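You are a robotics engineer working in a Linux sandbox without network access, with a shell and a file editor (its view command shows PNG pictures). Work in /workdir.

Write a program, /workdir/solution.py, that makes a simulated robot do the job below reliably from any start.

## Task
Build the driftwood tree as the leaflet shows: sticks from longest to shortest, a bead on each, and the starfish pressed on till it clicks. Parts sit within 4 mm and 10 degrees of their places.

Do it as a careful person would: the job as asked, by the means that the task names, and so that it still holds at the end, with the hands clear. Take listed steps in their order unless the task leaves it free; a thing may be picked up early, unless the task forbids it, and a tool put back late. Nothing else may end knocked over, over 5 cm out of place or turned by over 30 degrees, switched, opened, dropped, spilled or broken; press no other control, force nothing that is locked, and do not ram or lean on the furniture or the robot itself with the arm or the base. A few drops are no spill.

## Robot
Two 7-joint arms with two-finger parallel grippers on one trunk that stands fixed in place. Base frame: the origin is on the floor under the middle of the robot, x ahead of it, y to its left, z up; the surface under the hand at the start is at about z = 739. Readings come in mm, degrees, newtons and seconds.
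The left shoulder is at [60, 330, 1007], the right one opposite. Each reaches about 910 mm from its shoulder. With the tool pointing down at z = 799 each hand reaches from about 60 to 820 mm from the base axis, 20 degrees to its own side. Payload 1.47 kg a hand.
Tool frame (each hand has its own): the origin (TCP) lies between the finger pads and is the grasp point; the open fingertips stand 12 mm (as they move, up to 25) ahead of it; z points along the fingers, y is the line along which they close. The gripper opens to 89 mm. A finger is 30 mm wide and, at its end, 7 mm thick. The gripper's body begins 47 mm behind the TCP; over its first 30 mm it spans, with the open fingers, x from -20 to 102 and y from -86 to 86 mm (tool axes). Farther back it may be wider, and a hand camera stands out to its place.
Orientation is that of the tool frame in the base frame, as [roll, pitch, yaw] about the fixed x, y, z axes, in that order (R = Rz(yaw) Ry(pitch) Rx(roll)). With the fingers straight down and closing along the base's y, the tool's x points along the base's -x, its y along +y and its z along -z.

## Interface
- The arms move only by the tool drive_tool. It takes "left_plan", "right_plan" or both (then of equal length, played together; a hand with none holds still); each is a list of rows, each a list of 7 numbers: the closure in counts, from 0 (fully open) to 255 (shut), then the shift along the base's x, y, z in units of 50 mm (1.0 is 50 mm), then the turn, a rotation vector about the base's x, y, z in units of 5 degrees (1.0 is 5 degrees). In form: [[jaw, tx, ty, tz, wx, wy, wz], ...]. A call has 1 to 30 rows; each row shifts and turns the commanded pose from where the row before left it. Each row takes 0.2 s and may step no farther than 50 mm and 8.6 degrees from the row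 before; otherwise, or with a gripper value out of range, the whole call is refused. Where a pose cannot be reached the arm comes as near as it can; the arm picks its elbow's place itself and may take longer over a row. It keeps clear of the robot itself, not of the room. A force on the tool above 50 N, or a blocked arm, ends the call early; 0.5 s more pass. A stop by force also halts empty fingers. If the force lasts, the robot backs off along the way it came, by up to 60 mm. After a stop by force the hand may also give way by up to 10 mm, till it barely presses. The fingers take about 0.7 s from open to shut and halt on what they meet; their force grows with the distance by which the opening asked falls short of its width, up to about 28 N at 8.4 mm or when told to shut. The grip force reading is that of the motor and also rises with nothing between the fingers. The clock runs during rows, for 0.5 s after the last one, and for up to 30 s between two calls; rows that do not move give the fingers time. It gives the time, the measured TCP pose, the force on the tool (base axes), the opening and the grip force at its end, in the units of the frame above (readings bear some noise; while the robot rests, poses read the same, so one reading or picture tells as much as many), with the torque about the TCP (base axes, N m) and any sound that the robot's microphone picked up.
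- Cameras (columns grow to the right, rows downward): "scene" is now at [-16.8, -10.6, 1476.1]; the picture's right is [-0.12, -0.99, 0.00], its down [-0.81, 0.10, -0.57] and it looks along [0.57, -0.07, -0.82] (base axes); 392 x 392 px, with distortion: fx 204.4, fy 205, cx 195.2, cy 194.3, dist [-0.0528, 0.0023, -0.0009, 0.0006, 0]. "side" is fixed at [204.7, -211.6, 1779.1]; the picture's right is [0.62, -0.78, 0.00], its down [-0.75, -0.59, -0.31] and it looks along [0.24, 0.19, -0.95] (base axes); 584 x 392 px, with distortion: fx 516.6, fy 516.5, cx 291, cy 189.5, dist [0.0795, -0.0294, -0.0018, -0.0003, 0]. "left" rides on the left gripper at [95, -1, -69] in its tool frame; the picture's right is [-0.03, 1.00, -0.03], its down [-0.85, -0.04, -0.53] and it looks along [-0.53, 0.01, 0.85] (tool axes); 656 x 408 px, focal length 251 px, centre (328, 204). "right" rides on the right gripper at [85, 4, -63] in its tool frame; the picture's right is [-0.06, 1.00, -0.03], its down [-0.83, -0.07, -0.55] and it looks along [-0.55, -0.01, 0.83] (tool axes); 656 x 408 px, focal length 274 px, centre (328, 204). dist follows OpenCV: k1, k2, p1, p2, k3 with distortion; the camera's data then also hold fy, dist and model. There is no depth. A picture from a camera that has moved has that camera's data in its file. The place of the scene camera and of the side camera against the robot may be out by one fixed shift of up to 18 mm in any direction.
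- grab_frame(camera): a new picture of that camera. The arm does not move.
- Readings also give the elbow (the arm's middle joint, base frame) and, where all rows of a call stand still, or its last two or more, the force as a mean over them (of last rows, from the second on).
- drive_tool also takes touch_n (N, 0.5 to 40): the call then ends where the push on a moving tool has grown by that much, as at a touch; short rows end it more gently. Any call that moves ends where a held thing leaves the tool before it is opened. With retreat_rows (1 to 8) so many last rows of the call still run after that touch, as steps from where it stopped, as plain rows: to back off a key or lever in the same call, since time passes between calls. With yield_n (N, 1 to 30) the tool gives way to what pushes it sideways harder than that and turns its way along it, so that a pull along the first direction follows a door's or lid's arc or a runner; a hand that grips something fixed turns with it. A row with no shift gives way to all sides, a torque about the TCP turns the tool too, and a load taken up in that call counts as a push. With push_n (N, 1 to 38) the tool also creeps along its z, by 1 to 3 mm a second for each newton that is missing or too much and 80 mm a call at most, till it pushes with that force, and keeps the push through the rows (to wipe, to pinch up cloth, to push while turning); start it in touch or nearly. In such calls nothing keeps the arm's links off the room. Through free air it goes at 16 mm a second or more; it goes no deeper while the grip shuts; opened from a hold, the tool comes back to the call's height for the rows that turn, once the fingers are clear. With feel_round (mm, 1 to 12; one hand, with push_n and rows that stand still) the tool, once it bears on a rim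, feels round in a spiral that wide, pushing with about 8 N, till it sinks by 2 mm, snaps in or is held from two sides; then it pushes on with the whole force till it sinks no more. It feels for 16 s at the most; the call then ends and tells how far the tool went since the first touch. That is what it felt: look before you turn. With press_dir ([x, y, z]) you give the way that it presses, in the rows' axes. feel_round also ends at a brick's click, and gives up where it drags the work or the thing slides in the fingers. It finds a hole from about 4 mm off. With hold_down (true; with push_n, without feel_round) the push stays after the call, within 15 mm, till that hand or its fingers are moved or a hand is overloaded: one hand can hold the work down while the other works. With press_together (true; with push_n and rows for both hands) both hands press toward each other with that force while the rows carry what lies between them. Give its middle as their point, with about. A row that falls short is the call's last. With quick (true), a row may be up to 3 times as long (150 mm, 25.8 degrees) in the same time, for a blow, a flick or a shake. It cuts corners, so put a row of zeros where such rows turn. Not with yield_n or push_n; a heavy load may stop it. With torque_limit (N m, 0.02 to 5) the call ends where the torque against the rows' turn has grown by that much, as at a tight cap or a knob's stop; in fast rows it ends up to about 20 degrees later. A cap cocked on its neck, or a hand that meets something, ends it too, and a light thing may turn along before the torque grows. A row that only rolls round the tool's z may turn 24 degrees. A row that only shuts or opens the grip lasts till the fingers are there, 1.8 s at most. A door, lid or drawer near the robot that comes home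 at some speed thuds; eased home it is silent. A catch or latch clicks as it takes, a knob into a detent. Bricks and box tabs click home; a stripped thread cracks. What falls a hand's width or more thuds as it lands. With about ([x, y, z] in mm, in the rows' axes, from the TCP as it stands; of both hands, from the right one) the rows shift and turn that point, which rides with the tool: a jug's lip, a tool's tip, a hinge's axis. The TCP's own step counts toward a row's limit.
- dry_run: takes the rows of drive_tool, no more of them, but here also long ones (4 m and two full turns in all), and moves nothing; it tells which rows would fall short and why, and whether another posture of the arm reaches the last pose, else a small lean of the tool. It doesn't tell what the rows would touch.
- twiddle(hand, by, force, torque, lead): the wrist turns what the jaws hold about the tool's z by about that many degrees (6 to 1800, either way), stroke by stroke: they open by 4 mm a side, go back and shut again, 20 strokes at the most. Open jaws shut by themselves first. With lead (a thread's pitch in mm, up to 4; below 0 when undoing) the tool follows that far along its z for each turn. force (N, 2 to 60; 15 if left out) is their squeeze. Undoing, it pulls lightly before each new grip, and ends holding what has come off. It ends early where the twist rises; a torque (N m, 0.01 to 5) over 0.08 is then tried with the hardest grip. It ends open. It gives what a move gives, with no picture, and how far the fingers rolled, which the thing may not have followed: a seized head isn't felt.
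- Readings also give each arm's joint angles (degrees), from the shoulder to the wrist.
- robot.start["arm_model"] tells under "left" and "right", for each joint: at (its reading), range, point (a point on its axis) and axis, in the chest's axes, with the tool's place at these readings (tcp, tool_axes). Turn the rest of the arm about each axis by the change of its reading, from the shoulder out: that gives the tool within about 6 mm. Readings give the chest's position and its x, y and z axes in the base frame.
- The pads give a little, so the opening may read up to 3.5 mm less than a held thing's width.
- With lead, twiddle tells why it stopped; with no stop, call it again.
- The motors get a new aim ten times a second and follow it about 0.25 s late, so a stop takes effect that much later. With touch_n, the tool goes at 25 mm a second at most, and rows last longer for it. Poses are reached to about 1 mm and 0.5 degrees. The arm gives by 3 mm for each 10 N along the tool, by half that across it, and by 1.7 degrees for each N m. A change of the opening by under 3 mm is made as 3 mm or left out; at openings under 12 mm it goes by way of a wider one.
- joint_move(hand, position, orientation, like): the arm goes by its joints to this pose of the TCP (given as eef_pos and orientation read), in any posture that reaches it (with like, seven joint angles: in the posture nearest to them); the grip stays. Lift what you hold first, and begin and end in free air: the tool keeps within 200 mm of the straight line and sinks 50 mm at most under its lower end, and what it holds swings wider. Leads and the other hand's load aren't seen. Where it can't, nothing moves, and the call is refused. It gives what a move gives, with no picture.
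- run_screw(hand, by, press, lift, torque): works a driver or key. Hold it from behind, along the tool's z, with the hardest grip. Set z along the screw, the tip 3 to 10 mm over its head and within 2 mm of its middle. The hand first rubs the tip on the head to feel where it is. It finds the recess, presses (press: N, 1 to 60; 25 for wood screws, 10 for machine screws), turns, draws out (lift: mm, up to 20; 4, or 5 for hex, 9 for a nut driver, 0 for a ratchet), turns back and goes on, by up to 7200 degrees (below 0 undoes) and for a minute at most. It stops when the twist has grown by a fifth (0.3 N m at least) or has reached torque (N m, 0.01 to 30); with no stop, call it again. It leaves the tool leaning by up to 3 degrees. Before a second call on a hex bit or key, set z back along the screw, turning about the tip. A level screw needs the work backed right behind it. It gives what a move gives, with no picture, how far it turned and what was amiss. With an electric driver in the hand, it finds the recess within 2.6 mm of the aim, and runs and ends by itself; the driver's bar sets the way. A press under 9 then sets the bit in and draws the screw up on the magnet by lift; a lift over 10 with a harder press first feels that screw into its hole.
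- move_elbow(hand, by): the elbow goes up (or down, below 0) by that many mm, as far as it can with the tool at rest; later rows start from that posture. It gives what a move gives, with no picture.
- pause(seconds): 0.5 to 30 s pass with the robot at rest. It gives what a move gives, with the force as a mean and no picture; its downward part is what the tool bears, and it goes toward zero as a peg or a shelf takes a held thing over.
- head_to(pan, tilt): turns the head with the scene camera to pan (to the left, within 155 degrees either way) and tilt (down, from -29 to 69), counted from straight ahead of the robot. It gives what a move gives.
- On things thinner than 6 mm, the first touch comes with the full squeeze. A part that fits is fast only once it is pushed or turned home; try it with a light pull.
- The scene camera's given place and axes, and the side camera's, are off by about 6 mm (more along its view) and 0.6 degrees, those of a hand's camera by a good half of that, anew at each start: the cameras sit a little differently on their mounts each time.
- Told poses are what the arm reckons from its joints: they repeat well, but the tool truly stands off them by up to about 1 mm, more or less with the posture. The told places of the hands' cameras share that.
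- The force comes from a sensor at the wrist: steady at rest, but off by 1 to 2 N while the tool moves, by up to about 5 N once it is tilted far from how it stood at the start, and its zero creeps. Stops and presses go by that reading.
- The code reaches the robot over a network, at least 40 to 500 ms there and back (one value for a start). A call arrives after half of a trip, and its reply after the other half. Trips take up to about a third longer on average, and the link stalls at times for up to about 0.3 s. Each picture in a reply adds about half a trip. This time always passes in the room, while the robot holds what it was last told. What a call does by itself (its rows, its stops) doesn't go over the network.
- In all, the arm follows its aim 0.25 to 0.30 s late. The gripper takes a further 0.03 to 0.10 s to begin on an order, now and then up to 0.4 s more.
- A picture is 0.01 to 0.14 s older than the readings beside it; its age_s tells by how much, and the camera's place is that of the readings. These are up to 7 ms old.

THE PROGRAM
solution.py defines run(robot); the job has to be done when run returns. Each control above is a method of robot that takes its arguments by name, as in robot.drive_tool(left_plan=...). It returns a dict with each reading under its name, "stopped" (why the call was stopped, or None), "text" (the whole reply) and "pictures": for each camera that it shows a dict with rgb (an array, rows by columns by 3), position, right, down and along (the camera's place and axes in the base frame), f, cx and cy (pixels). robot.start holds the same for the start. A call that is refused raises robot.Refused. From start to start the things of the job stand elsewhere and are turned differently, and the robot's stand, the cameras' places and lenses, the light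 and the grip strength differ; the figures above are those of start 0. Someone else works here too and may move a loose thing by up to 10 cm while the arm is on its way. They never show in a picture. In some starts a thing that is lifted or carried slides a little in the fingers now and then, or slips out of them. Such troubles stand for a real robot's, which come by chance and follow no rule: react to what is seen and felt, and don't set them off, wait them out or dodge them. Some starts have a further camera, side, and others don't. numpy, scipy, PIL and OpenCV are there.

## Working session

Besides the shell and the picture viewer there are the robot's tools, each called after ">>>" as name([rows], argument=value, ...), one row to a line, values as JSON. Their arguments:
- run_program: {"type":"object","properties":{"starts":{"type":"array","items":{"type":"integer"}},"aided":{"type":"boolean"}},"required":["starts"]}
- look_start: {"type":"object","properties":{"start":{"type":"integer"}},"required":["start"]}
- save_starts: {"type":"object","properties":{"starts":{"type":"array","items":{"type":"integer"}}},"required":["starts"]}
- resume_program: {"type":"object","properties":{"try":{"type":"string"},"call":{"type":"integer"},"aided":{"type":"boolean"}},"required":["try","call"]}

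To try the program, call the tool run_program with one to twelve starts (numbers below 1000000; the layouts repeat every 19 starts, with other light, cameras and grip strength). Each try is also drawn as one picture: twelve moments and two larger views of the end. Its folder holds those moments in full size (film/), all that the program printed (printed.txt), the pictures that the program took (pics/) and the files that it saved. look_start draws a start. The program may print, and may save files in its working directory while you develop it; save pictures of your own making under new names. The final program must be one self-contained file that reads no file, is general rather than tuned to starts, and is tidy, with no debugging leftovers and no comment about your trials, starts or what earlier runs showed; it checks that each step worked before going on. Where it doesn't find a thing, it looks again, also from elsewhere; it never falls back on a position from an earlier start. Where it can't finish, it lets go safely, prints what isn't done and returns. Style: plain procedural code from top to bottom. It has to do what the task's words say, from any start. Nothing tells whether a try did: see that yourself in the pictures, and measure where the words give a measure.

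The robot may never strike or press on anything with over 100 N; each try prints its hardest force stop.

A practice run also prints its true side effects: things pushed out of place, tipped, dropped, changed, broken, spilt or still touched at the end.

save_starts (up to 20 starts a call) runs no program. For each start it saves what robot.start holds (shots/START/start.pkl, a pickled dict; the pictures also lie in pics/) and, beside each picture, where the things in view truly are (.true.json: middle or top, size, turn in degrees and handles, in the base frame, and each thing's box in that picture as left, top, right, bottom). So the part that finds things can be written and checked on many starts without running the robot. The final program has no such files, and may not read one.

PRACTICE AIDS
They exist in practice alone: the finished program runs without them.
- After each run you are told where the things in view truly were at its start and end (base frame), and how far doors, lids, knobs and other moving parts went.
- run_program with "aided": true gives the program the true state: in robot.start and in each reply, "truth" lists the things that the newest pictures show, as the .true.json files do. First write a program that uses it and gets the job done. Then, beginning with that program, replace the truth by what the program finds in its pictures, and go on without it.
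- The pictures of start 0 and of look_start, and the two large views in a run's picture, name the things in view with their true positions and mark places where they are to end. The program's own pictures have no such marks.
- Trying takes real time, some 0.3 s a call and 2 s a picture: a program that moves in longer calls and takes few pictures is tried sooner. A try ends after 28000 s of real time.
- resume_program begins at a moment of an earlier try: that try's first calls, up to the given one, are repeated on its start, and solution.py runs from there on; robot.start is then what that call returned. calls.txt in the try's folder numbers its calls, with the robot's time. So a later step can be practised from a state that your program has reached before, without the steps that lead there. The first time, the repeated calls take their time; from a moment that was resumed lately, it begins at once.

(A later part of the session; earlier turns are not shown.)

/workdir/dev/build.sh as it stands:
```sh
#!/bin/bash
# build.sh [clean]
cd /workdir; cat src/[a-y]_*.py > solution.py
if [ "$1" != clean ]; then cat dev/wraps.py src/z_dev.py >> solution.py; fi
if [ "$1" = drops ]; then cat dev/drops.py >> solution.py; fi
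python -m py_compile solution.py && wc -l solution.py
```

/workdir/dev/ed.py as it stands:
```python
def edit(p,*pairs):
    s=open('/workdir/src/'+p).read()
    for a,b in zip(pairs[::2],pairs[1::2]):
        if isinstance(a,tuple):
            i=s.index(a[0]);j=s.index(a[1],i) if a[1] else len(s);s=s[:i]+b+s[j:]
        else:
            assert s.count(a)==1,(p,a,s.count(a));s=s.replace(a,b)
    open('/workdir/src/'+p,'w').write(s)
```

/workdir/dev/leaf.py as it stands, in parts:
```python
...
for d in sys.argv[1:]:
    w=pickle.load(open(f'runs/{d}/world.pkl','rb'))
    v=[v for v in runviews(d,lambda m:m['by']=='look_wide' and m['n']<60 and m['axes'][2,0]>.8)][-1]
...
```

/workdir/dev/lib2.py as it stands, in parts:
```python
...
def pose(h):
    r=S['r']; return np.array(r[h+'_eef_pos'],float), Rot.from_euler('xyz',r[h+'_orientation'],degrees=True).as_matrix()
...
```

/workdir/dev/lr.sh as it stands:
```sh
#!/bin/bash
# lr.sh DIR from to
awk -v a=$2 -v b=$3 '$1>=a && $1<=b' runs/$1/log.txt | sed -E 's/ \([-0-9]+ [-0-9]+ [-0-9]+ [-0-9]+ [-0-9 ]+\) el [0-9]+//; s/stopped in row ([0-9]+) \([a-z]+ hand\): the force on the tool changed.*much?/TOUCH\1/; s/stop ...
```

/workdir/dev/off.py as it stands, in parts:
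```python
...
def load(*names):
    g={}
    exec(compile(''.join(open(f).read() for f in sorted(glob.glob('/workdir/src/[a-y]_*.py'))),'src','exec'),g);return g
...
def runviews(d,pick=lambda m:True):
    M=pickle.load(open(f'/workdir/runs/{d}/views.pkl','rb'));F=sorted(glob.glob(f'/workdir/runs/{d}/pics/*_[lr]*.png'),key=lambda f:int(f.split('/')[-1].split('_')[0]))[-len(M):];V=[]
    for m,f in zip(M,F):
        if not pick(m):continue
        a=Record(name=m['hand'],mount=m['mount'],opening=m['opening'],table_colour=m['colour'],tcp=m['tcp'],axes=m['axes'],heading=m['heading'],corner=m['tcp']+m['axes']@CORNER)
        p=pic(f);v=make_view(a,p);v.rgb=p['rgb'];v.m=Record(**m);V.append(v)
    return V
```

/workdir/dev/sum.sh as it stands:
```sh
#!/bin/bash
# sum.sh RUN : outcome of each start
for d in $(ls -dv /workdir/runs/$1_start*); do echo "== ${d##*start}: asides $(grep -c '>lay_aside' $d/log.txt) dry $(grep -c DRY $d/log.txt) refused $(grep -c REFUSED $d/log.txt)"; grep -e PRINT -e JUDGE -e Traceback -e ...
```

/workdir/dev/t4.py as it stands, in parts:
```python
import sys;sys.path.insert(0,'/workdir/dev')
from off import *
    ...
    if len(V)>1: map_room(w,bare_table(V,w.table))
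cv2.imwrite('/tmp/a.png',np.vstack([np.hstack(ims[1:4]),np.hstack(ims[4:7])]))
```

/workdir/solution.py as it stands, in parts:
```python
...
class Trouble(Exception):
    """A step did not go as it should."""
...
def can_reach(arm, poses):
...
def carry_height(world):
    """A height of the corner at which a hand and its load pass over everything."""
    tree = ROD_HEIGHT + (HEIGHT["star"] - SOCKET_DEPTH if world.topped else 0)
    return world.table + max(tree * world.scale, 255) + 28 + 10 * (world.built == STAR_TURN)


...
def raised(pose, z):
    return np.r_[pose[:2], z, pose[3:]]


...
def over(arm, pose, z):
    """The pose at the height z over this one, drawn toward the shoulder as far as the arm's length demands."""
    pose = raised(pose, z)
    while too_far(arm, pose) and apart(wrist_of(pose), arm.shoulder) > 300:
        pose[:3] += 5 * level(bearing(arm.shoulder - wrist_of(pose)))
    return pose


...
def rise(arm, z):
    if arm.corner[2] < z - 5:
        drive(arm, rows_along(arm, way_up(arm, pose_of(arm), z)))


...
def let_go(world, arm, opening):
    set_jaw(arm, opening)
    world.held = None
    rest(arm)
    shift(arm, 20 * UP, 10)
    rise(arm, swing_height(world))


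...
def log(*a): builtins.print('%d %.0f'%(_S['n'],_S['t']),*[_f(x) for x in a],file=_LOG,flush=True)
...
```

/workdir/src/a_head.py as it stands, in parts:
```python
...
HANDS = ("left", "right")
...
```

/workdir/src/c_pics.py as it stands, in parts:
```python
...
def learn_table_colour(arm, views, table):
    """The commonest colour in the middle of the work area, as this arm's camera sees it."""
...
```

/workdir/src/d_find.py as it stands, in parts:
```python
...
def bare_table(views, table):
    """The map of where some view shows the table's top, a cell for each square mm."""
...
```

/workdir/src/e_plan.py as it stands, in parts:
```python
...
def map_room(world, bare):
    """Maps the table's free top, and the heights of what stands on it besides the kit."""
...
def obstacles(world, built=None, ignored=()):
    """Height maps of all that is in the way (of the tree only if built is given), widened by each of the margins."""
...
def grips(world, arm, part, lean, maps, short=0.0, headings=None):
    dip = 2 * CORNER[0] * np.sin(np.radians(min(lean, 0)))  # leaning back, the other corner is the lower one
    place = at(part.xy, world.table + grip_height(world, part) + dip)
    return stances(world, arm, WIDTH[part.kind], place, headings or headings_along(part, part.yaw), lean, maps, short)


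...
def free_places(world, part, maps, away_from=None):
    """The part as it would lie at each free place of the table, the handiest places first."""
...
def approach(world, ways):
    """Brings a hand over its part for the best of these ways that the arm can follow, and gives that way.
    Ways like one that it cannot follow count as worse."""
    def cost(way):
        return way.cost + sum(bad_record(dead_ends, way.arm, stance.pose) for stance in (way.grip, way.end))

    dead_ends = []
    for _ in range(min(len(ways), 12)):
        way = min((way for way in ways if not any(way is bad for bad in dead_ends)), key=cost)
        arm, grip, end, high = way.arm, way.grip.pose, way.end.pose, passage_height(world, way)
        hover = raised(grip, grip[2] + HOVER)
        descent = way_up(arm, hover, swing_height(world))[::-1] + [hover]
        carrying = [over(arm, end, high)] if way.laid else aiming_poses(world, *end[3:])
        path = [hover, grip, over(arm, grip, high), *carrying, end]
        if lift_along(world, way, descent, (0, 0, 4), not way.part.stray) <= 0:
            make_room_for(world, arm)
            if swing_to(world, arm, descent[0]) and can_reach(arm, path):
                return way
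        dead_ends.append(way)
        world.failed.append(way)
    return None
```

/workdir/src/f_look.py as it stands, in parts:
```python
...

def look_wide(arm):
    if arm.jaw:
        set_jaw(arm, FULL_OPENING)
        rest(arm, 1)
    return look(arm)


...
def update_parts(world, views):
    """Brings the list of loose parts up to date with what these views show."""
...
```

>>> resume_program(try="046_start120", call=164, aided=true)

```text
start 120: the program ran to its end; ended at 449 s after 93 calls; force stops 0; side effects: none; picture: runs/049_start120/film.png
truly, at the start (base frame, mm): stone tree base middle [483.0, 0.0, 860.0], turned -122.0 degrees; driftwood stick middle [388.0, 280.0, 744.0], turned 84.0 degrees; sea glass bead middle [305.0, -255.0, 741.0], turned -110.0 degrees; driftwood stick middle [584.0, 139.0, 744.0], turned 68.0 degrees; sea glass bead middle [350.0, -75.0, 741.0], turned 108.0 degrees; driftwood stick middle [519.0, 239.0, 744.0], turned 63.0 degrees; sea glass bead middle [461.0, -282.0, 741.0], turned 140.0 degrees; driftwood stick middle [594.0, -75.0, 744.0], turned -96.0 degrees; sea glass bead middle [324.0, -172.0, 741.0], turned 28.0 degrees; driftwood stick middle [448.0, 204.0, 744.0], turned -88.0 degrees; sea glass bead middle [411.0, -144.0, 741.0], turned 47.0 degrees; driftwood stick middle [332.0, 260.0, 744.0], turned -79.0 degrees; sea glass bead middle [361.0, 139.0, 741.0], turned -63.0 degrees; driftwood stick middle [511.0, -163.0, 744.0], turned 104.0 degrees; sea glass bead middle [335.0, 38.0, 741.0], turned -178.0 degrees; starfish topper middle [577.0, -250.0, 785.0], turned 19.0 degrees
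truly, at the end (base frame, mm): stone tree base middle [483.0, 0.0, 860.0], turned -122.0 degrees; driftwood stick middle [483.0, 0.0, 782.0], turned -125.0 degrees; sea glass bead middle [305.0, -255.0, 741.0], turned -110.0 degrees; driftwood stick middle [439.0, 99.0, 744.0], turned -165.0 degrees; sea glass bead middle [350.0, -75.0, 741.0], turned 108.0 degrees; driftwood stick middle [519.0, 239.0, 744.0], turned 63.0 degrees; sea glass bead middle [461.0, -282.0, 741.0], turned 140.0 degrees; driftwood stick middle [480.0, -219.0, 744.0], turned 149.0 degrees; sea glass bead middle [324.0, -172.0, 741.0], turned 28.0 degrees; driftwood stick middle [448.0, 204.0, 744.0], turned -88.0 degrees; sea glass bead middle [411.0, -144.0, 741.0], turned 47.0 degrees; driftwood stick middle [332.0, 260.0, 744.0], turned -79.0 degrees; sea glass bead middle [361.0, 139.0, 741.0], turned -63.0 degrees; driftwood stick middle [511.0, -163.0, 744.0], turned 104.0 degrees; sea glass bead middle [335.0, 38.0, 741.0], turned -178.0 degrees; starfish topper middle [577.0, -250.0, 785.0], turned 19.0 degrees
```

```bash
cd /workdir && d=$(ls -dt runs/* | head -1); echo $d; grep -e PRINT -e '>lay' -e Error -e Trace -e stray -e tip_over $d/log.txt | cut -c1-330; n=$(grep '>tip_over' $d/log.txt | head -1 | cut -d' ' -f1); awk -v a=$n '$1>=a-2 && $1<=a+14' $d/log.txt | cut -c1-220
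```

```text
runs/049_start120
30 330   spot_stray -> {xy=[576.0, 38.0] yaw=88 warm=0.56 green=0.02 kind=stick colour=wood stray=True number=0 match=0.94} 
33 342 >lay_aside  {arm=left part={xy=[576.0, 38.0] yaw=88 warm=0.56 green=0.02 kind=stick colour=wood stray=True number=0 match=0.94} grip={cost=1.29 pose=[577.1, 70.9, 737.1, -92.0, 30.0] short=32.95 opening=40.34 lift=0.0} end={cost=0.47 pose=[571.5, 91.8, 737.1, -75.0, 30.0] short=32.95 opening=40.34 lift=0.0} cost=9.47}
47 370 >tip_over  {arm=left part={xy=[576.0, 38.0] yaw=88 warm=0.56 green=0.02 kind=stick colour=wood stray=True number=0 match=0.94} grip={cost=1.29 pose=[577.1, 70.9, 737.1, -92.0, 30.0] short=32.95 opening=40.34 lift=0.0} end={cost=0.47 pose=[571.5, 91.8, 737.1, -75.0, 30.0] short=32.95 opening=40.34 lift=0.0} cost=9.47}
62 391 PRINT laid (590.0 64.0 744.0) -63.0 180 (201.0 27.0 16.0)
64 396 >add_to_tree  {arm=left part={xy=[589.3, 63.2] yaw=-64.15 warm=0.56 green=0.02 kind=stick colour=wood stray=False number=0} grip={cost=0.37 pose=[589.3, 63.2, 737.1, -64.2, 57.0] short=0.0 opening=40.34 lift=0.0} end={cost=1.77 pose=[484.1, -1.0, 775.7, -124.8, 57.0] short=0.0 opening=40.34 lift=0.0} cost=2.14}
45 365     mv l [572.0, 91.7, 777.1] -75 F (-1.4 1.5 1.0) w 16.4 (-9 27 30 120 32 21 -87) el 1246  
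46 367     mv l [571.8, 91.7, 746.8] -75 F (-1.7 1.7 0.9) w 16.4 (-9 32 31 120 33 17 -89) el 1231  
47 370     mv l [571.8, 92.0, 736.0] -75 F (-1.8 1.6 1.5) w 16.4 (-9 33 31 120 33 16 -90) el 1225 stopped in row 10 (left hand): the force on the tool changed by as muc 
47 370 >tip_over  {arm=left part={xy=[576.0, 38.0] yaw=88 warm=0.56 green=0.02 kind=stick colour=wood stray=True number=0 match=0.94} grip={cost=1.29 pose=[577.1, 70.9, 737.1, -92.0, 30.0] short=32.95 opening=40.34 lift=
49 372     mv l [571.7, 91.9, 736.0] -75 F (-1.6 1.5 1.3) w 24.8 (-9 33 31 120 33 16 -90) el 1225  
50 373     mv l [572.0, 92.0, 748.0] -75 F (-1.2 1.6 0.9) w 24.8 (-9 31 31 120 32 18 -89) el 1232  
51 374     mv l [572.0, 91.9, 748.1] -75 F (-1.4 1.6 1.1) w 15.6 (-9 31 31 120 32 18 -89) el 1232  
52 377     mv l [572.1, 91.7, 751.1] -53 F (-1.1 1.5 2.1) w 15.6 (-8 56 24 78 25 73 -66) el 1127  
53 378     mv l [571.0, 91.2, 750.7] -53 F (-1.4 1.8 1.9) w 23.6 (-8 56 24 78 26 73 -66) el 1129  
54 381     mv l [595.7, 98.7, 797.7] -75 F (-1.3 1.4 1.3) w 23.6 (-9 27 29 115 29 26 -84) el 1246  
55 383     mv l [595.5, 98.1, 798.0] -75 F (-1.5 1.5 1.3) w 40.4 (-9 27 29 115 29 26 -84) el 1246  
56 384     mv l [595.5, 98.0, 817.8] -75 F (-1.8 1.7 1.1) w 40.4 (-9 25 29 115 29 29 -83) el 1252  
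57 386     mv l [595.0, 98.5, 1058.8] -75 F (-1.5 1.7 1.2) w 40.4 (-11 8 28 96 24 62 -67) el 1289  
58 388     mv l [540.8, 74.6, 1058.6] -30 F (-1.4 1.2 0.0) w 40.4 (22 -10 4 120 3 37 -4) el 1304  
59 390     mv l [541.0, 74.4, 1058.6] -30 F (-1.2 1.2 0.1) w 88.8 (22 -10 4 120 3 37 -4) el 1305  
60 391     rest [541.0, 74.4, 1058.6] 
61 391    truth ((stone tre (483.0 0.0 860.0) -122.0 0))
```

```bash
cd /workdir && grep '>tip_over' runs/0[0-4]*/log.txt | grep -v 049_ | cut -c1-170; for f in $(grep -l '>tip_over' runs/0[0-4]*/log.txt | grep -v 049_); do echo $f; grep -e spot_stray -e DROP $f | cut -c1-150; done
```

```text
runs/028_start24/log.txt:197 367 >tip_over  left 43.31
runs/028_start24/log.txt:247 461 >tip_over  left 43.31
runs/028_start24/log.txt:298 558 >tip_over  right 43.31
runs/028_start24/log.txt:352 658 >tip_over  right 43.31
runs/028_start24/log.txt:394 734 >tip_over  right 43.31
runs/028_start24/log.txt:444 825 >tip_over  right 43.31
runs/028_start24/log.txt:497 926 >tip_over  right 43.31
runs/028_start24/log.txt:546 1015 >tip_over  right 43.31
runs/028_start24/log.txt:595 1104 >tip_over  right 43.31
runs/028_start24/log.txt:647 1199 >tip_over  right 43.31
runs/028_start24/log.txt:697 1292 >tip_over  right 43.31
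runs/028_start24/log.txt:748 1384 >tip_over  right 43.31
runs/031_start15/log.txt:120 222 >tip_over  right {xy=[366.0, 130.0] yaw=36 warm=0.5 green=0.05 kind=stick colour=wood stray=True number=0 match=0.89} 41.54
runs/028_start24/log.txt
149 274 DROP roll
183 331   spot_stray -> {xy=[678.0, 262.0] yaw=68 warm=0.55 green=-0.03 kind=stick colour=wood stray=True number=1 match=0.81} 
232 420   spot_stray -> {xy=[580.0, 244.0] yaw=140 warm=0.55 green=-0.03 kind=stick colour=wood stray=True number=1 match=0.87} 
283 519   spot_stray -> {xy=[368.0, 280.0] yaw=68 warm=0.55 green=-0.03 kind=stick colour=wood stray=True number=1 match=0.86} 
337 619   spot_stray -> {xy=[352.0, 270.0] yaw=52 warm=0.55 green=-0.03 kind=stick colour=wood stray=True number=1 match=0.84} 
378 694   spot_stray -> {xy=[350.0, 248.0] yaw=56 warm=0.55 green=-0.03 kind=stick colour=wood stray=True number=1 match=0.81} 
429 786   spot_stray -> {xy=[350.0, 244.0] yaw=56 warm=0.55 green=-0.03 kind=stick colour=wood stray=True number=1 match=0.84} 
481 887   spot_stray -> {xy=[352.0, 248.0] yaw=56 warm=0.55 green=-0.03 kind=stick colour=wood stray=True number=1 match=0.83} 
532 978   spot_stray -> {xy=[342.0, 248.0] yaw=72 warm=0.55 green=-0.03 kind=stick colour=wood stray=True number=1 match=0.87} 
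581 1068   spot_stray -> {xy=[332.0, 242.0] yaw=68 warm=0.55 green=-0.03 kind=stick colour=wood stray=True number=1 match=0.82} 
632 1163   spot_stray -> {xy=[332.0, 204.0] yaw=68 warm=0.55 green=-0.03 kind=stick colour=wood stray=True number=1 match=0.82} 
682 1253   spot_stray -> {xy=[328.0, 224.0] yaw=68 warm=0.55 green=-0.03 kind=stick colour=wood stray=True number=1 match=0.8} 
732 1345   spot_stray -> {xy=[348.0, 222.0] yaw=68 warm=0.55 green=-0.03 kind=stick colour=wood stray=True number=1 match=0.89} 
runs/031_start15/log.txt
104 184   spot_stray -> {xy=[366.0, 130.0] yaw=36 warm=0.5 green=0.05 kind=stick colour=wood stray=True number=0 match=0.89} 
```

```bash
cd /workdir && cat > dev/rims.py <<'E'

# ---- dev only: stands beads on their rims, and makes a putting back fail once
_RIMS={1,5,9};_BACK={0,2,14}
_pick=pick_up;_pd=put_down;_FAIL=[0]
def put_down(*a):
    if _FAIL[0]: _FAIL[0]-=1;raise Trouble('test: put down fails')
    _pd(*a)
_aim=aim_at_rod
def aim_at_rod(w,arm,*a):
    r=_aim(w,arm,*a)
    if w.built in _BACK: _BACK.discard(w.built);_FAIL[0]=1;raise Trouble('test: at the rod')
    return r
def pick_up(w,way):
    arm=way.arm
    if way.laid or w.built not in _RIMS or way.grip.pose[4]<50: return _pick(w,way)
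    _RIMS.discard(w.built);way.grip.short=4;_pick(w,way);lean=arm.lean-90;maps=obstacles(w,w.built,[way.part]);rise(arm,carry_height(w)+20)
    for laid in free_places(w,way.part,maps):
        for s in grips(w,arm,laid,lean,maps)[:1]:
            if s.cost<2 and can_reach(arm,[over(arm,s.pose,carry_height(w)+20),s.pose]):
                _pd(arm,s.pose,carry_height(w)+20);let_go(w,arm,s.opening);log('DROP rim',laid.xy);raise Trouble('test: on its rim')
    raise Trouble('test: no place')
E
python - <<'E'
import sys;sys.path.insert(0,'/workdir/dev')
from ed import edit
edit('e_plan.py','path = [hover, grip, over(arm, grip, high), *carrying, end]','path = [hover, raised(grip, grip[2] - 12), over(arm, grip, high), *carrying, raised(end, end[2] - 10)]')
E
dev/build.sh; cat dev/rims.py >> solution.py
```

```text
1701 solution.py
```

>>> run_program(starts=[120,112,119,114], aided=true)

```text
start 120: the program ran to its end; ended at 1653 s after 968 calls; force stops 0; side effects: none; picture: runs/050_start120/film.png
truly, at the start (base frame, mm): stone tree base middle [483.0, 0.0, 860.0], turned -122.0 degrees; driftwood stick middle [388.0, 280.0, 744.0], turned 84.0 degrees; sea glass bead middle [305.0, -255.0, 741.0], turned -110.0 degrees; driftwood stick middle [584.0, 139.0, 744.0], turned 68.0 degrees; sea glass bead middle [350.0, -75.0, 741.0], turned 108.0 degrees; driftwood stick middle [519.0, 239.0, 744.0], turned 63.0 degrees; sea glass bead middle [461.0, -282.0, 741.0], turned 140.0 degrees; driftwood stick middle [594.0, -75.0, 744.0], turned -96.0 degrees; sea glass bead middle [324.0, -172.0, 741.0], turned 28.0 degrees; driftwood stick middle [448.0, 204.0, 744.0], turned -88.0 degrees; sea glass bead middle [411.0, -144.0, 741.0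], turned 47.0 degrees; driftwood stick middle [332.0, 260.0, 744.0], turned -79.0 degrees; sea glass bead middle [361.0, 139.0, 741.0], turned -63.0 degrees; driftwood stick middle [511.0, -163.0, 744.0], turned 104.0 degrees; sea glass bead middle [335.0, 38.0, 741.0], turned -178.0 degrees; starfish topper middle [577.0, -250.0, 785.0], turned 19.0 degrees
truly, at the end (base frame, mm): stone tree base middle [483.0, -1.0, 860.0], turned -122.0 degrees; driftwood stick middle [483.0, 0.0, 782.0], turned 56.0 degrees; sea glass bead middle [483.0, -1.0, 962.0], turned 88.0 degrees; driftwood stick middle [482.0, -1.0, 809.0], turned 80.0 degrees; sea glass bead middle [483.0, -1.0, 906.0], turned 33.0 degrees; driftwood stick middle [483.0, -1.0, 837.0], turned -142.0 degrees; sea glass bead middle [482.0, -1.0, 851.0], turned 140.0 degrees; driftwood stick middle [483.0, -1.0, 865.0], turned -110.0 degrees; sea glass bead middle [483.0, 0.0, 796.0], turned 71.0 degrees; driftwood stick middle [483.0, -1.0, 892.0], turned 35.0 degrees; sea glass bead middle [482.0, -1.0, 823.0], turned 16.0 degrees; driftwood stick middle [483.0, -1.0, 920.0], turned -108.0 degrees; sea glass bead middle [483.0, 0.0, 934.0], turned -80.0 degrees; driftwood stick middle [483.0, 0.0, 948.0], turned 57.0 degrees; sea glass bead middle [483.0, -1.0, 878.0], turned -119.0 degrees; starfish topper middle [483.0, -1.0, 1005.0], turned 57.0 degrees

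start 112: the program ran to its end; ended at 1666 s after 1052 calls; force stops 0; side effects: none; picture: runs/050_start112/film.png
truly, at the start (base frame, mm): stone tree base middle [502.0, 77.0, 880.0], turned -106.0 degrees; driftwood stick middle [512.0, 313.0, 755.0], turned -61.0 degrees; sea glass bead middle [457.0, -48.0, 752.0], turned 63.0 degrees; driftwood stick middle [608.0, 219.0, 755.0], turned 102.0 degrees; sea glass bead middle [546.0, -133.0, 752.0], turned 41.0 degrees; driftwood stick middle [653.0, -132.0, 755.0], turned -87.0 degrees; sea glass bead middle [609.0, 95.0, 752.0], turned -88.0 degrees; driftwood stick middle [369.0, 292.0, 755.0], turned 92.0 degrees; sea glass bead middle [308.0, 1.0, 752.0], turned 90.0 degrees; driftwood stick middle [418.0, 256.0, 755.0], turned -82.0 degrees; sea glass bead middle [317.0, 89.0, 752.0], turned 10.0 degrees; driftwood stick middle [378.0, 130.0, 755.0], turned -43.0 degrees; sea glass bead middle [304.0, 157.0, 752.0], turned -117.0 degrees; driftwood stick middle [583.0, -42.0, 755.0], turned 83.0 degrees; sea glass bead middle [330.0, -124.0, 752.0], turned -149.0 degrees; starfish topper middle [482.0, -110.0, 799.0], turned 105.0 degrees
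truly, at the end (base frame, mm): stone tree base middle [502.0, 76.0, 880.0], turned -106.0 degrees; driftwood stick middle [501.0, 77.0, 796.0], turned -105.0 degrees; sea glass bead middle [501.0, 76.0, 811.0], turned 93.0 degrees; driftwood stick middle [501.0, 76.0, 825.0], turned -82.0 degrees; driftwood stick middle [501.0, 76.0, 855.0], turned -124.0 degrees; sea glass bead middle [501.0, 77.0, 870.0], turned -149.0 degrees; driftwood stick middle [502.0, 76.0, 885.0], turned 89.0 degrees; sea glass bead middle [502.0, 76.0, 900.0], turned 45.0 degrees; driftwood stick middle [502.0, 76.0, 915.0], turned 53.0 degrees; sea glass bead middle [502.0, 76.0, 930.0], turned -3.0 degrees; driftwood stick middle [502.0, 76.0, 945.0], turned -90.0 degrees; sea glass bead middle [502.0, 77.0, 959.0], turned 135.0 degrees; driftwood stick middle [502.0, 77.0, 974.0], turned 75.0 degrees; sea glass bead middle [501.0, 77.0, 989.0], turned 148.0 degrees; starfish topper middle [502.0, 76.0, 1036.0], turned -107.0 degrees; tin middle [377.0, 533.0, 759.0], turned -151.0 degrees

start 119: the program ran to its end; ended at 1788 s after 1023 calls; force stops 0; side effects: none; picture: runs/050_start119/film.png
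truly, at the start (base frame, mm): stone tree base middle [545.0, 29.0, 887.0], turned -78.0 degrees; driftwood stick middle [501.0, 245.0, 757.0], turned -70.0 degrees; sea glass bead middle [382.0, -182.0, 754.0], turned -87.0 degrees; driftwood stick middle [347.0, 219.0, 757.0], turned -96.0 degrees; sea glass bead middle [328.0, -220.0, 754.0], turned 121.0 degrees; driftwood stick middle [434.0, 205.0, 757.0], turned 85.0 degrees; sea glass bead middle [378.0, 100.0, 754.0], turned -154.0 degrees; driftwood stick middle [660.0, -69.0, 757.0], turned -89.0 degrees; sea glass bead middle [496.0, -92.0, 754.0], turned 178.0 degrees; driftwood stick middle [640.0, 347.0, 757.0], turned 8.0 degrees; sea glass bead middle [330.0, -62.0, 754.0], turned 76.0 degrees; driftwood stick middle [437.0, -18.0, 757.0], turned -75.0 degrees; sea glass bead middle [473.0, -181.0, 754.0], turned -47.0 degrees; driftwood stick middle [628.0, 76.0, 757.0], turned 110.0 degrees; sea glass bead middle [389.0, -109.0, 754.0], turned 142.0 degrees; starfish topper middle [556.0, -182.0, 803.0], turned -164.0 degrees
truly, at the end (base frame, mm): stone tree base middle [545.0, 29.0, 887.0], turned -78.0 degrees; driftwood stick middle [545.0, 28.0, 800.0], turned 101.0 degrees; sea glass bead middle [545.0, 29.0, 1001.0], turned 103.0 degrees; driftwood stick middle [544.0, 29.0, 831.0], turned 124.0 degrees; sea glass bead middle [545.0, 30.0, 846.0], turned 165.0 degrees; driftwood stick middle [546.0, 30.0, 862.0], turned 82.0 degrees; sea glass bead middle [545.0, 29.0, 970.0], turned 171.0 degrees; driftwood stick middle [545.0, 30.0, 893.0], turned 115.0 degrees; sea glass bead middle [544.0, 29.0, 908.0], turned 177.0 degrees; driftwood stick middle [546.0, 29.0, 923.0], turned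 -100.0 degrees; sea glass bead middle [545.0, 29.0, 939.0], turned 105.0 degrees; driftwood stick middle [545.0, 29.0, 955.0], turned -63.0 degrees; sea glass bead middle [545.0, 28.0, 877.0], turned -78.0 degrees; driftwood stick middle [545.0, 30.0, 986.0], turned 101.0 degrees; sea glass bead middle [545.0, 30.0, 815.0], turned 157.0 degrees; starfish topper middle [545.0, 29.0, 1050.0], turned 101.0 degrees

start 114: the program ran to its end; ended at 1564 s after 967 calls; force stops 0; side effects: none; picture: runs/050_start114/film.png
truly, at the start (base frame, mm): stone tree base middle [559.0, -106.0, 862.0], turned -113.0 degrees; driftwood stick middle [625.0, 208.0, 747.0], turned -4.0 degrees; sea glass bead middle [446.0, -260.0, 745.0], turned -138.0 degrees; driftwood stick middle [437.0, 72.0, 747.0], turned -103.0 degrees; sea glass bead middle [578.0, -377.0, 745.0], turned -44.0 degrees; driftwood stick middle [528.0, 74.0, 747.0], turned -124.0 degrees; sea glass bead middle [377.0, -373.0, 745.0], turned -166.0 degrees; driftwood stick middle [622.0, -266.0, 747.0], turned -116.0 degrees; sea glass bead middle [455.0, -89.0, 745.0], turned 159.0 degrees; driftwood stick middle [364.0, 75.0, 747.0], turned -90.0 degrees; sea glass bead middle [665.0, -50.0, 745.0], turned -161.0 degrees; driftwood stick middle [470.0, -198.0, 747.0], turned 171.0 degrees; sea glass bead middle [656.0, -87.0, 745.0], turned 90.0 degrees; driftwood stick middle [660.0, 120.0, 747.0], turned 4.0 degrees; sea glass bead middle [671.0, -361.0, 745.0], turned 53.0 degrees; starfish topper middle [452.0, -313.0, 788.0], turned 10.0 degrees
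truly, at the end (base frame, mm): stone tree base middle [559.0, -105.0, 862.0], turned -112.0 degrees; driftwood stick middle [560.0, -105.0, 785.0], turned -114.0 degrees; sea glass bead middle [559.0, -106.0, 964.0], turned 135.0 degrees; driftwood stick middle [559.0, -106.0, 812.0], turned -88.0 degrees; sea glass bead middle [559.0, -105.0, 908.0], turned -28.0 degrees; driftwood stick middle [559.0, -105.0, 840.0], turned -133.0 degrees; sea glass bead middle [559.0, -106.0, 853.0], turned -152.0 degrees; driftwood stick middle [559.0, -106.0, 867.0], turned -101.0 degrees; sea glass bead middle [558.0, -106.0, 799.0], turned 174.0 degrees; driftwood stick middle [559.0, -105.0, 895.0], turned -134.0 degrees; sea glass bead middle [559.0, -106.0, 826.0], turned -133.0 degrees; driftwood stick middle [559.0, -105.0, 922.0], turned 83.0 degrees; sea glass bead middle [559.0, -105.0, 936.0], turned 66.0 degrees; driftwood stick middle [559.0, -105.0, 950.0], turned 68.0 degrees; sea glass bead middle [559.0, -105.0, 881.0], turned 82.0 degrees; starfish topper middle [559.0, -105.0, 1006.0], turned -113.0 degrees
```

```bash
cd /workdir && dev/sum.sh 050 40; grep -e '>tip_over' -e DROP runs/050*/log.txt | cut -c1-130
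```

```text
== 112: asides 8 dry 0 refused 0
79 126 Setback: test: at the rod.
79 126 Setback: test: put down fails.
91 147   is_on_tree -> False 
171 280 Setback: test: on its rim.
229 369 Setback: test: at the rod.
229 369 Setback: test: put down fails.
241 391   is_on_tree -> False 
408 670 Setback: test: on its rim.
546 896 Setback: no hand can get at the next bead.
695 1126 Setback: the next part is not in sight.
745 1207 Setback: the next part is not in sight.
865 1390 Setback: the next part is not in sight.
973 1550 Setback: test: at the rod.
973 1550 Setback: test: put down fails.
985 1570   is_on_tree -> False 
1051 1666 The tree is built.
1051 1666 JUDGE 0:+1/z+0 1:+0/z-1 2:+1/z-1 3:+1/z-1 4:+0/z-1 5:+0/z-1 6:+0/z-2 7:-1/z+1 loose ()
1051 1666 END real 1519.34 cpu 101.76
== 114: asides 6 dry 0 refused 1
154 259 Setback: test: at the rod.
154 259 Setback: test: put down fails.
167 283   is_on_tree -> False 
249 421 Setback: test: on its rim.
304 509 Setback: test: at the rod.
304 509 Setback: test: put down fails.
316 532   is_on_tree -> False 
463 779 Setback: test: on its rim.
656 1083 Setback: the next part is not in sight.
773 1265 Setback: the next part is not in sight.
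879 1435 Setback: test: at the rod.
879 1435 Setback: test: put down fails.
891 1460   is_on_tree -> False 
965 1564 The tree is built.
965 1564 JUDGE 0:-2/z-1 1:+0/z-1 2:-2/z-1 3:-3/z-2 4:-1/z-1 5:-1/z-2 6:-1/z-2 7:-1/z+0 loose ()
965 1564 END real 1486.06 cpu 76.42
== 119: asides 6 dry 88 refused 0
129 244 Setback: test: at the rod.
129 244 Setback: test: put down fails.
141 267   is_on_tree -> False 
252 487 Setback: test: on its rim.
308 586 Setback: test: at the rod.
308 586 Setback: test: put down fails.
320 610   is_on_tree -> False 
550 925 Setback: the arm fell short of a pose.
830 1454 Setback: the next part is not in sight.
940 1646 Setback: test: at the rod.
940 1646 Setback: test: put down fails.
952 1673   is_on_tree -> False 
1022 1787 The tree is built.
1022 1787 JUDGE 0:-1/z+0 1:-2/z+0 2:-1/z+0 3:-1/z+0 4:-1/z-1 5:-1/z-1 6:-2/z-1 7:-1/z+1 loose ()
1022 1787 END real 1700.81 cpu 66.25
== 120: asides 7 dry 1 refused 0
79 136 Setback: test: at the rod.
79 136 Setback: test: put down fails.
91 161   is_on_tree -> False 
195 338 Setback: test: on its rim.
250 434 Setback: test: at the rod.
250 434 Setback: test: put down fails.
262 459   is_on_tree -> False 
420 740 Setback: the arm fell short of a pose.
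729 1257 Setback: the next part is not in sight.
779 1345 Setback: the next part is not in sight.
886 1527 Setback: test: at the rod.
886 1527 Setback: test: put down fails.
898 1549   is_on_tree -> False 
967 1653 The tree is built.
967 1653 JUDGE 0:-2/z+0 1:-2/z+0 2:-1/z+0 3:-2/z+0 4:-2/z-1 5:-2/z-1 6:-2/z+0 7:-1/z+1 loose ()
967 1653 END real 1561.62 cpu 73.0
runs/050_start112/log.txt:171 280 DROP rim [400.0, -80.0]
runs/050_start112/log.txt:408 670 DROP rim [400.0, 40.0]
runs/050_start112/log.txt:738 1196 >tip_over  {arm=right part={xy=[390.0, 36.0] yaw=0 warm=-0.71 green=-0.05 kind=bead colour=blue
runs/050_start112/log.txt:788 1281 >tip_over  {arm=right part={xy=[384.0, 70.0] yaw=0 warm=-0.71 green=-0.05 kind=bead colour=blue
runs/050_start112/log.txt:907 1460 >tip_over  {arm=left part={xy=[396.0, -86.0] yaw=0 warm=0.3 green=0.75 kind=bead colour=green s
runs/050_start114/log.txt:249 421 DROP rim [420.0, -60.0]
runs/050_start114/log.txt:463 779 DROP rim [480.0, -20.0]
runs/050_start114/log.txt:699 1157 >tip_over  {arm=right part={xy=[478.0, -14.0] yaw=0 warm=0.39 green=0.02 kind=bead colour=white
runs/050_start114/log.txt:814 1338 >tip_over  {arm=left part={xy=[412.0, -60.0] yaw=0 warm=0.06 green=0.47 kind=bead colour=green 
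runs/050_start119/log.txt:252 487 DROP rim [440.0, -100.0]
runs/050_start119/log.txt:873 1538 >tip_over  {arm=left part={xy=[434.0, -102.0] yaw=0 warm=0.14 green=0.74 kind=bead colour=green
runs/050_start120/log.txt:195 338 DROP rim [380.0, -40.0]
runs/050_start120/log.txt:772 1335 >tip_over  {arm=left part={xy=[374.0, -42.0] yaw=0 warm=0.18 green=0.57 kind=bead colour=green 
runs/050_start120/log.txt:821 1426 >tip_over  {arm=left part={xy=[360.0, -62.0] yaw=0 warm=0.18 green=0.57 kind=bead colour=green 
```

```bash
cd /workdir && dev/lr.sh 050_start112 724 745 170; echo; dev/lr.sh 050_start120 764 779 170; echo; grep DRY runs/050_start119/log.txt | awk '{print $1}' | tr '\n' ' '; grep DRY runs/050_start119/log.txt | sed -n '1p;20p;60p' | cut -c1-300; grep -h "out of reach" runs/050*/log.txt | cut -c1-300; dev/lr.sh 050_start112 540 548 200;  grep -e '>lay' -e '>add' runs/050_start112/log.txt | awk '$1>540 && $1<700' | cut -c1-330
```

```text
724 1170 >lay_aside {arm=right part={xy=[390.0 36.0] yaw=0 warm=-0.71 green=-0.05 kind=bead colour=blue stray=True number=None match=0.55} grip={cost=0.59 pose=[390.0 36.
725 1173 mv r [389.5 36.7 827.6] 45 F (-0.3 0.6 0.8) w 42.8 
726 1174 rest [390.0 36.5 827.8] 
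727 1176 mv r [390.2 35.9 812.6] 45 F (-0.4 0.4 0.8) w 38.8 
728 1177 rest [390.2 35.9 812.7] 
729 1179 mv r [390.5 35.4 772.0] 45 F (-0.3 0.7 1.0) w 38.8 
730 1184 mv r [390.3 35.9 745.2] 45 F (-0.4 0.5 1.0) w 38.8 TOUCH20 
731 1185 mv r [390.1 35.8 746.2] 45 F (-0.3 0.6 0.9) w 38.8 
732 1186 mv r [390.2 35.8 747.3] 45 F (-0.5 0.8 2.8) w 12.8 
733 1187 mv r [390.0 35.2 750.4] 45 F (-0.3 0.5 0.9) w 12.4 
734 1188 mv r [390.1 35.3 775.6] 45 F (-0.4 0.4 0.7) w 12.4 
735 1190 mv r [390.5 34.3 883.2] 45 F (-0.2 0.7 0.5) w 12.4 
736 1192 mv r [379.5 61.0 788.4] 60 F (-0.2 0.5 0.6) w 12.4 
737 1194 mv r [379.6 61.2 756.7] 60 F (-0.5 0.6 0.6) w 12.4 
738 1196 mv r [380.0 61.1 747.2] 60 F (-0.2 0.3 1.2) w 12.4 TOUCH9 
738 1196 >tip_over {arm=right part={xy=[390.0 36.0] yaw=0 warm=-0.71 green=-0.05 kind=bead colour=blue stray=True number=None match=0.55} grip={cost=0.59 pose=[390.0 36.0
739 1197 mv r [380.0 61.1 747.2] 60 F (-0.4 0.4 0.7) w 39.2 
740 1198 mv r [379.7 61.0 767.3] 61 F (-0.5 0.2 0.7) w 39.2 
741 1201 mv r [380.5 60.7 1083.9] 60 F (-0.1 0.7 0.6) w 39.2 
742 1205 mv r [364.4 20.4 1084.5] 60 F (0.0 0.8 0.7) w 39.2 
743 1206 mv r [364.5 20.5 1084.4] 60 F (-0.3 0.6 0.7) w 88.8 
744 1207 rest [364.5 20.5 1084.4] 
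745 1207 truth ((stone tre (502.0 77.0 880.0) -106.0 0))
745 1207 PRINT Setback: the next part is not in sight.
745 1207 >make_safe 

764 1322 mv l [374.0 -42.4 734.9] -60 F (-2.7 2.2 1.5) w 37.2 TOUCH20 
765 1323 mv l [373.8 -42.5 736.0] -60 F (-2.3 2.4 1.5) w 37.2 
766 1325 mv l [373.8 -42.5 736.1] -60 F (-2.5 2.1 1.3) w 11.6 
767 1326 mv l [373.8 -42.3 740.2] -60 F (-2.6 2.1 1.4) w 11.6 
768 1328 mv l [374.0 -42.3 765.6] -60 F (-2.5 2.0 1.0) w 11.6 
769 1329 mv l [373.5 -42.3 872.3] -60 F (-2.2 2.2 1.0) w 11.6 
770 1331 mv l [360.6 -59.9 778.4] -60 F (-2.2 2.1 1.5) w 11.6 
771 1333 mv l [360.2 -60.1 745.8] -60 F (-2.4 2.1 1.0) w 11.6 
772 1335 mv l [360.5 -60.3 736.1] -60 F (-2.6 2.4 1.6) w 11.6 TOUCH9 
772 1335 >tip_over {arm=left part={xy=[374.0 -42.0] yaw=0 warm=0.18 green=0.57 kind=bead colour=green stray=True number=None match=0.75} grip={cost=0.63 pose=[374.0 -42.0
773 1337 mv l [360.5 -60.4 736.1] -60 F (-2.8 2.5 1.4) w 37.2 
774 1338 mv l [359.6 -60.5 756.1] -60 F (-2.5 2.2 1.1) w 37.2 
775 1341 mv l [360.1 -59.7 1059.1] -60 F (-2.4 2.1 1.2) w 37.2 
776 1342 mv l [334.0 -27.8 1058.7] -60 F (-1.6 1.2 0.7) w 37.2 
777 1344 mv l [334.0 -27.9 1059.9] -60 F (-1.8 1.5 1.0) w 88.4 
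778 1345 rest [334.0 -27.9 1059.8] 
779 1345 truth ((stone tre (483.0 0.0 860.0) -122.0 0))
779 1345 PRINT Setback: the next part is not in sight.
779 1345 >make_safe 

348 462 463 464 465 466 467 468 469 470 471 472 473 474 475 476 477 478 479 480 481 482 483 484 485 486 487 488 489 490 491 492 493 494 495 496 497 498 499 500 501 502 503 504 505 506 507 508 509 510 511 512 513 514 515 516 517 518 519 520 521 522 523 524 525 526 527 528 529 530 531 532 533 534 535 536 537 538 539 540 541 542 543 544 545 546 547 548 348 658   DRY {'right hand would fall short': 'row 7 (row 7: the arm is stretched; short by 5.0 mm and 2.0 degrees; another posture of the arm reaches the last pose)'}
480 881   DRY {'right hand would fall short': 'row 2, 3, 4, 5 (row 2: joint 1, 7 at its end (1 is at the shoulder); short by 2.0 mm and 23.0 degrees; another posture of the arm reaches the last pose)'}
520 881   DRY {'right hand would fall short': 'row 2, 3, 4, 5 (row 2: joint 1, 7 at its end (1 is at the shoulder); short by 27.0 mm and 34.0 degrees; another posture of the arm reaches the last pose)'}
550 925     mv r [391.6, -57.4, 1077.7] -28 F (-0.8 -0.1 -0.8) w 24.4 (30 26 12 59 175 -94 -111) el 1244  {'right hand out of reach, approached as far as the arm can': 'row 14 (row 14: joint 5, 6 at its end (1 is at the shoulder); short by 5.0 mm and 3.0 degrees)'}
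420 740     mv l [446.6, -196.5, 1039.5] -115 F (0.1 0.2 0.8) w 21.2 (49 52 17 22 -10 103 -57) el 1144  {'left hand out of reach, approached as far as the arm can': 'row 12 (row 12: the arm is stretched; short by 5.0 mm and 7.0 degrees)'}
540 888 mv r [299.8 137.9 746.3] 75 F (-0.2 0.1 0.5) w 39.2 
541 888 mv r [299.4 137.5 766.2] 75 F (-0.2 0.3 0.5) w 39.2 
542 892 mv r [299.6 138.0 1084.5] 75 F (-0.2 0.1 0.3) w 39.2 
543 894 mv r [306.3 98.0 1083.7] 90 F (-0.2 0.4 0.8) w 39.2 
544 895 mv r [306.2 98.1 1083.8] 90 F (-0.1 0.3 0.8) w 88.8 
545 896 rest [306.2 98.1 1083.8] 
546 896 truth ((stone tre (502.0 77.0 880.0) -106.0 0))
546 896 PRINT Setback: no hand can get at the next bead.
546 896 >make_safe 
547 899 mv r [399.8 -229.9 1084.2] 120 F (-0.1 0.5 0.4) w 88.8 
548 900 rest [399.9 -229.7 1084.3] 
574 935 >add_to_tree  {arm=right part={xy=[307.9, 1.2] yaw=25.23 warm=0.14 green=0.64 kind=bead colour=green stray=False number=None} grip={cost=1.12 pose=[307.9, 1.2, 747.9, 90.0, 56.3] short=0.0 opening=38.93 lift=0.0} end={cost=0.01 pose=[501.5, 77.2, 896.7, 45.0, 56.3] short=0.0 opening=38.93 lift=0.0} cost=1.43}
605 984 >add_to_tree  {arm=left part={xy=[416.7, 254.5] yaw=-79.19 warm=0.48 green=0.04 kind=stick colour=wood stray=False number=4} grip={cost=1.17 pose=[416.7, 254.5, 747.9, -79.2, 40.0] short=0.0 opening=42.21 lift=0.0} end={cost=1.31 pose=[501.5, 77.2, 909.1, 53.6, 40.0] short=0.0 opening=42.21 lift=0.0} cost=2.78}
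636 1035 >add_to_tree  {arm=right part={xy=[299.7, 138.4] yaw=-77.04 warm=0.31 green=0.02 kind=bead colour=white stray=False number=None} grip={cost=0.06 pose=[299.7, 138.4, 747.9, 75.0, 40.0] short=0.0 opening=38.93 lift=0.0} end={cost=0.0 pose=[501.5, 77.2, 926.6, 45.0, 40.0] short=0.0 opening=38.93 lift=0.0} cost=0.36}
667 1084 >add_to_tree  {arm=left part={xy=[376.7, 130.3] yaw=-46.58 warm=0.49 green=0.04 kind=stick colour=wood stray=False number=5} grip={cost=1.7 pose=[376.7, 130.3, 747.9, -46.6, 40.0] short=0.0 opening=42.21 lift=0.0} end={cost=0.75 pose=[501.5, 77.2, 939.0, -89.4, 40.0] short=0.0 opening=42.21 lift=0.0} cost=2.75}
```

```bash
cd /workdir && grep -e '>lay' -e '>add' -e PRINT -e spot_star runs/050_start112/log.txt | awk '$1<580' | sed -E 's/(warm|green|opening|lift|stray|number|kind)=[^ }]+//g; s/  +/ /g' | cut -c1-230; grep -e '>lay' -e '>add' runs/047_start112/log.txt | grep -e colour=green -e '>lay' | sed -E 's/(warm|green|opening|lift|stray|number|kind)=[^ }]+//g; s/  +/ /g' | cut -c1-230
```

```text
31 42 spot_star -> { colour=orange xy=[480.6, -110.4] yaw=105.62 match=0.76} 
37 62 >lay_aside {arm=left part={xy=[455.2, -48.0] yaw=-29.57 colour=green } grip={cost=0.0 pose=[453.4, -46.3, 747.9, -45.0, 30.0] short=2.5 } end={cost=0.0 pose=[418.2, -38.2, 747.9, -45.0, 30.0] short=2.5 } cost=5.43}
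61 100 >add_to_tree {arm=left part={xy=[509.4, 313.4] yaw=-59.39 colour=wood } grip={cost=2.44 pose=[509.4, 313.4, 747.9, -59.4, 57.8] short=0.0 } end={cost=1.29 pose=[500.5, 76.7, 789.4, -106.0, 57.8] short=0.0 } cost=3.73}
79 126 PRINT Setback: test: at the rod.
79 126 PRINT Setback: test: put down fails.
122 193 >add_to_tree {arm=left part={xy=[511.0, 311.6] yaw=-57.35 colour=wood } grip={cost=4.9 pose=[511.0, 311.6, 747.9, -57.3, 57.8] short=0.0 } end={cost=5.27 pose=[500.6, 76.6, 789.4, -105.4, 57.8] short=0.0 } cost=10.47}
152 247 >add_to_tree {arm=left part={xy=[329.2, -125.2] yaw=-37.93 colour=green } grip={cost=0.24 pose=[329.2, -125.2, 747.9, -75.0, 57.8] short=0.0 } end={cost=0.38 pose=[501.2, 76.8, 806.9, -45.0, 57.8] short=0.0 } cost=0.62}
171 280 PRINT Setback: test: on its rim.
177 288 >add_to_tree {arm=left part={xy=[417.9, -38.6] yaw=53.44 colour=green } grip={cost=0.37 pose=[417.9, -38.6, 747.9, -45.0, 57.8] short=0.0 } end={cost=0.38 pose=[501.2, 76.8, 806.9, -15.0, 57.8] short=0.0 } cost=0.75}
211 344 >add_to_tree {arm=left part={xy=[607.2, 219.1] yaw=-79.11 colour=wood } grip={cost=1.06 pose=[607.2, 219.1, 747.9, -79.1, 57.8] short=0.0 } end={cost=0.73 pose=[501.7, 77.1, 819.3, -81.4, 57.8] short=0.0 } cost=1.79}
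229 369 PRINT Setback: test: at the rod.
229 369 PRINT Setback: test: put down fails.
269 433 >lay_aside {arm=left part={xy=[608.9, 220.0] yaw=-81.29 colour=wood } grip={cost=0.91 pose=[608.5, 222.5, 747.9, -81.3, 30.0] short=2.5 } end={cost=0.1 pose=[557.6, 279.4, 747.9, 15.0, 30.0] short=2.5 } cost=8.48}
295 478 >add_to_tree {arm=right part={xy=[557.2, 279.9] yaw=13.47 colour=wood } grip={cost=1.56 pose=[557.2, 279.9, 747.9, 13.5, 56.3] short=0.0 } end={cost=0.75 pose=[501.7, 76.9, 819.3, 98.6, 56.3] short=0.0 } cost=2.61}
327 532 >add_to_tree {arm=right part={xy=[544.9, -131.3] yaw=87.27 colour=white } grip={cost=1.5 pose=[544.9, -131.3, 747.9, 105.0, 56.3] short=0.0 } end={cost=0.01 pose=[501.7, 77.1, 836.8, 45.0, 56.3] short=0.0 } cost=1.51}
357 583 >add_to_tree {arm=right part={xy=[652.3, -132.1] yaw=-85.13 colour=wood } grip={cost=2.03 pose=[652.3, -132.1, 747.9, 94.9, 56.3] short=0.0 } end={cost=0.05 pose=[501.7, 77.2, 849.3, 55.6, 56.3] short=0.0 } cost=2.08}
388 634 >add_to_tree {arm=right part={xy=[303.8, 156.9] yaw=-18.91 colour=blue } grip={cost=1.4 pose=[303.8, 156.9, 747.9, 45.0, 56.3] short=0.0 } end={cost=0.01 pose=[501.7, 77.3, 866.7, 45.0, 56.3] short=0.0 } cost=1.41}
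408 670 PRINT Setback: test: on its rim.
414 681 >lay_aside {arm=right part={xy=[608.6, 96.2] yaw=-66.51 colour=blue } grip={cost=3.17 pose=[608.6, 93.7, 747.9, 90.0, 30.0] short=2.5 } end={cost=0.67 pose=[619.4, 17.6, 747.9, 75.0, 30.0] short=2.5 } cost=9.63}
438 720 >add_to_tree {arm=right part={xy=[619.2, 18.0] yaw=-75.48 colour=blue } grip={cost=0.49 pose=[619.2, 18.0, 747.9, 75.0, 56.3] short=0.0 } end={cost=0.05 pose=[501.7, 77.3, 866.7, 30.0, 56.3] short=0.0 } cost=0.54}
468 769 >lay_aside {arm=right part={xy=[367.8, 291.3] yaw=-89.2 colour=wood } grip={cost=2.98 pose=[368.4, 249.6, 747.9, 90.8, 45.0] short=41.72 } end={cost=0.03 pose=[329.2, 219.7, 747.9, 75.0, 45.0] short=41.72 } cost=8.7}
493 807 >add_to_tree {arm=right part={xy=[339.2, 261.6] yaw=74.88 colour=wood } grip={cost=0.03 pose=[339.2, 261.6, 747.9, 74.9, 56.3] short=0.0 } end={cost=0.53 pose=[501.5, 77.2, 879.2, 88.6, 56.3] short=0.0 } cost=0.55}
524 862 >lay_aside {arm=right part={xy=[315.8, 90.5] yaw=78.95 colour=white } grip={cost=0.03 pose=[314.5, 88.3, 747.9, 60.0, 30.0] short=2.5 } end={cost=0.03 pose=[299.4, 137.6, 747.9, 75.0, 30.0] short=2.5 } cost=5.29}
546 896 PRINT Setback: no hand can get at the next bead.
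574 935 >add_to_tree {arm=right part={xy=[307.9, 1.2] yaw=25.23 colour=green } grip={cost=1.12 pose=[307.9, 1.2, 747.9, 90.0, 56.3] short=0.0 } end={cost=0.01 pose=[501.5, 77.2, 896.7, 45.0, 56.3] short=0.0 } cost=1.43}
37 65 >lay_aside {arm=left part={xy=[455.3, -48.3] yaw=-38.9 colour=green } grip={cost=0.0 pose=[453.5, -46.5, 747.9, -45.0, 30.0] short=2.5 } end={cost=0.0 pose=[418.2, -38.2, 747.9, -45.0, 30.0] short=2.5 } cost=5.43}
91 156 >add_to_tree {arm=left part={xy=[329.9, -123.9] yaw=60.13 colour=green } grip={cost=0.25 pose=[329.9, -123.9, 747.9, -75.0, 57.8] short=0.0 } end={cost=0.38 pose=[500.8, 76.6, 806.9, -45.0, 57.8] short=0.0 } cost=0.63}
265 442 >lay_aside {arm=right part={xy=[367.0, 290.7] yaw=-89.08 colour=wood } grip={cost=2.7 pose=[367.7, 246.5, 747.9, 90.9, 30.0] short=44.19 } end={cost=0.03 pose=[328.6, 197.3, 747.9, 75.0, 30.0] short=44.19 } cost=8.47}
319 524 >add_to_tree {arm=right part={xy=[307.2, 1.7] yaw=87.18 colour=green } grip={cost=0.98 pose=[307.2, 1.7, 747.9, 105.0, 56.3] short=0.0 } end={cost=0.01 pose=[501.6, 77.0, 896.7, 45.0, 56.3] short=0.0 } cost=0.99}
444 724 >lay_aside {arm=right part={xy=[606.9, 96.1] yaw=-12.75 colour=blue } grip={cost=3.13 pose=[606.9, 93.6, 747.9, 90.0, 30.0] short=2.5 } end={cost=0.52 pose=[638.8, 37.8, 747.9, 60.0, 30.0] short=2.5 } cost=9.46}
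529 850 >add_to_tree {arm=right part={xy=[418.1, -39.5] yaw=23.04 colour=green } grip={cost=0.31 pose=[418.1, -39.5, 747.9, 30.0, 40.0] short=0.0 } end={cost=0.0 pose=[501.1, 77.5, 986.4, 45.0, 40.0] short=0.0 } cost=0.31}
```

```bash
cd /workdir && cat > dev/t5.py <<'E'
import sys;sys.path.insert(0,'/workdir/dev')
from off import *
ims=[]
for d in ('050_start112','050_start120','050_start114'):
    w=pickle.load(open(f'runs/{d}/world.pkl','rb'))
    V=runviews(d,lambda m:m['by']=='look_wide')
    # sweeps: runs of 8 views with close numbers
    S=[];cur=[]
    for v in V:
        if cur and v.m.n-cur[-1].m.n>5: S.append(cur);cur=[]
        cur.append(v)
    S=[s for s in S+[cur] if len(s)>=8][:3];row=[]
    for s in S:
        w.built=s[0].m.built
        if s[0].m.n>10: s=s[1:]
        else: s=s[:-1]
        for h in HANDS:
            own=[v for v in s if v.arm.name==h]
            for v in own: v.arm=w.arms[h]
            learn_table_colour(w.arms[h],own,w.table)
        update_parts(w,s);b=bare_table(s,w.table);map_room(w,b)
        im=np.dstack([b[::2,::2]*120,np.clip(obstacles(w,w.built)[0]*5,0,255),np.clip(w.room*5,0,255)])[::-1,::-1].astype('u1').copy()
        cv2.putText(im,f'{d} {s[0].m.n} {s[0].corner[:2].round()}',(5,20),0,.5,(255,255,255),1);row.append(im)
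    ims.append(np.hstack(row))
cv2.imwrite('/tmp/a.png',np.vstack(ims))
E
python dev/t5.py
```

```text
(no output)
```

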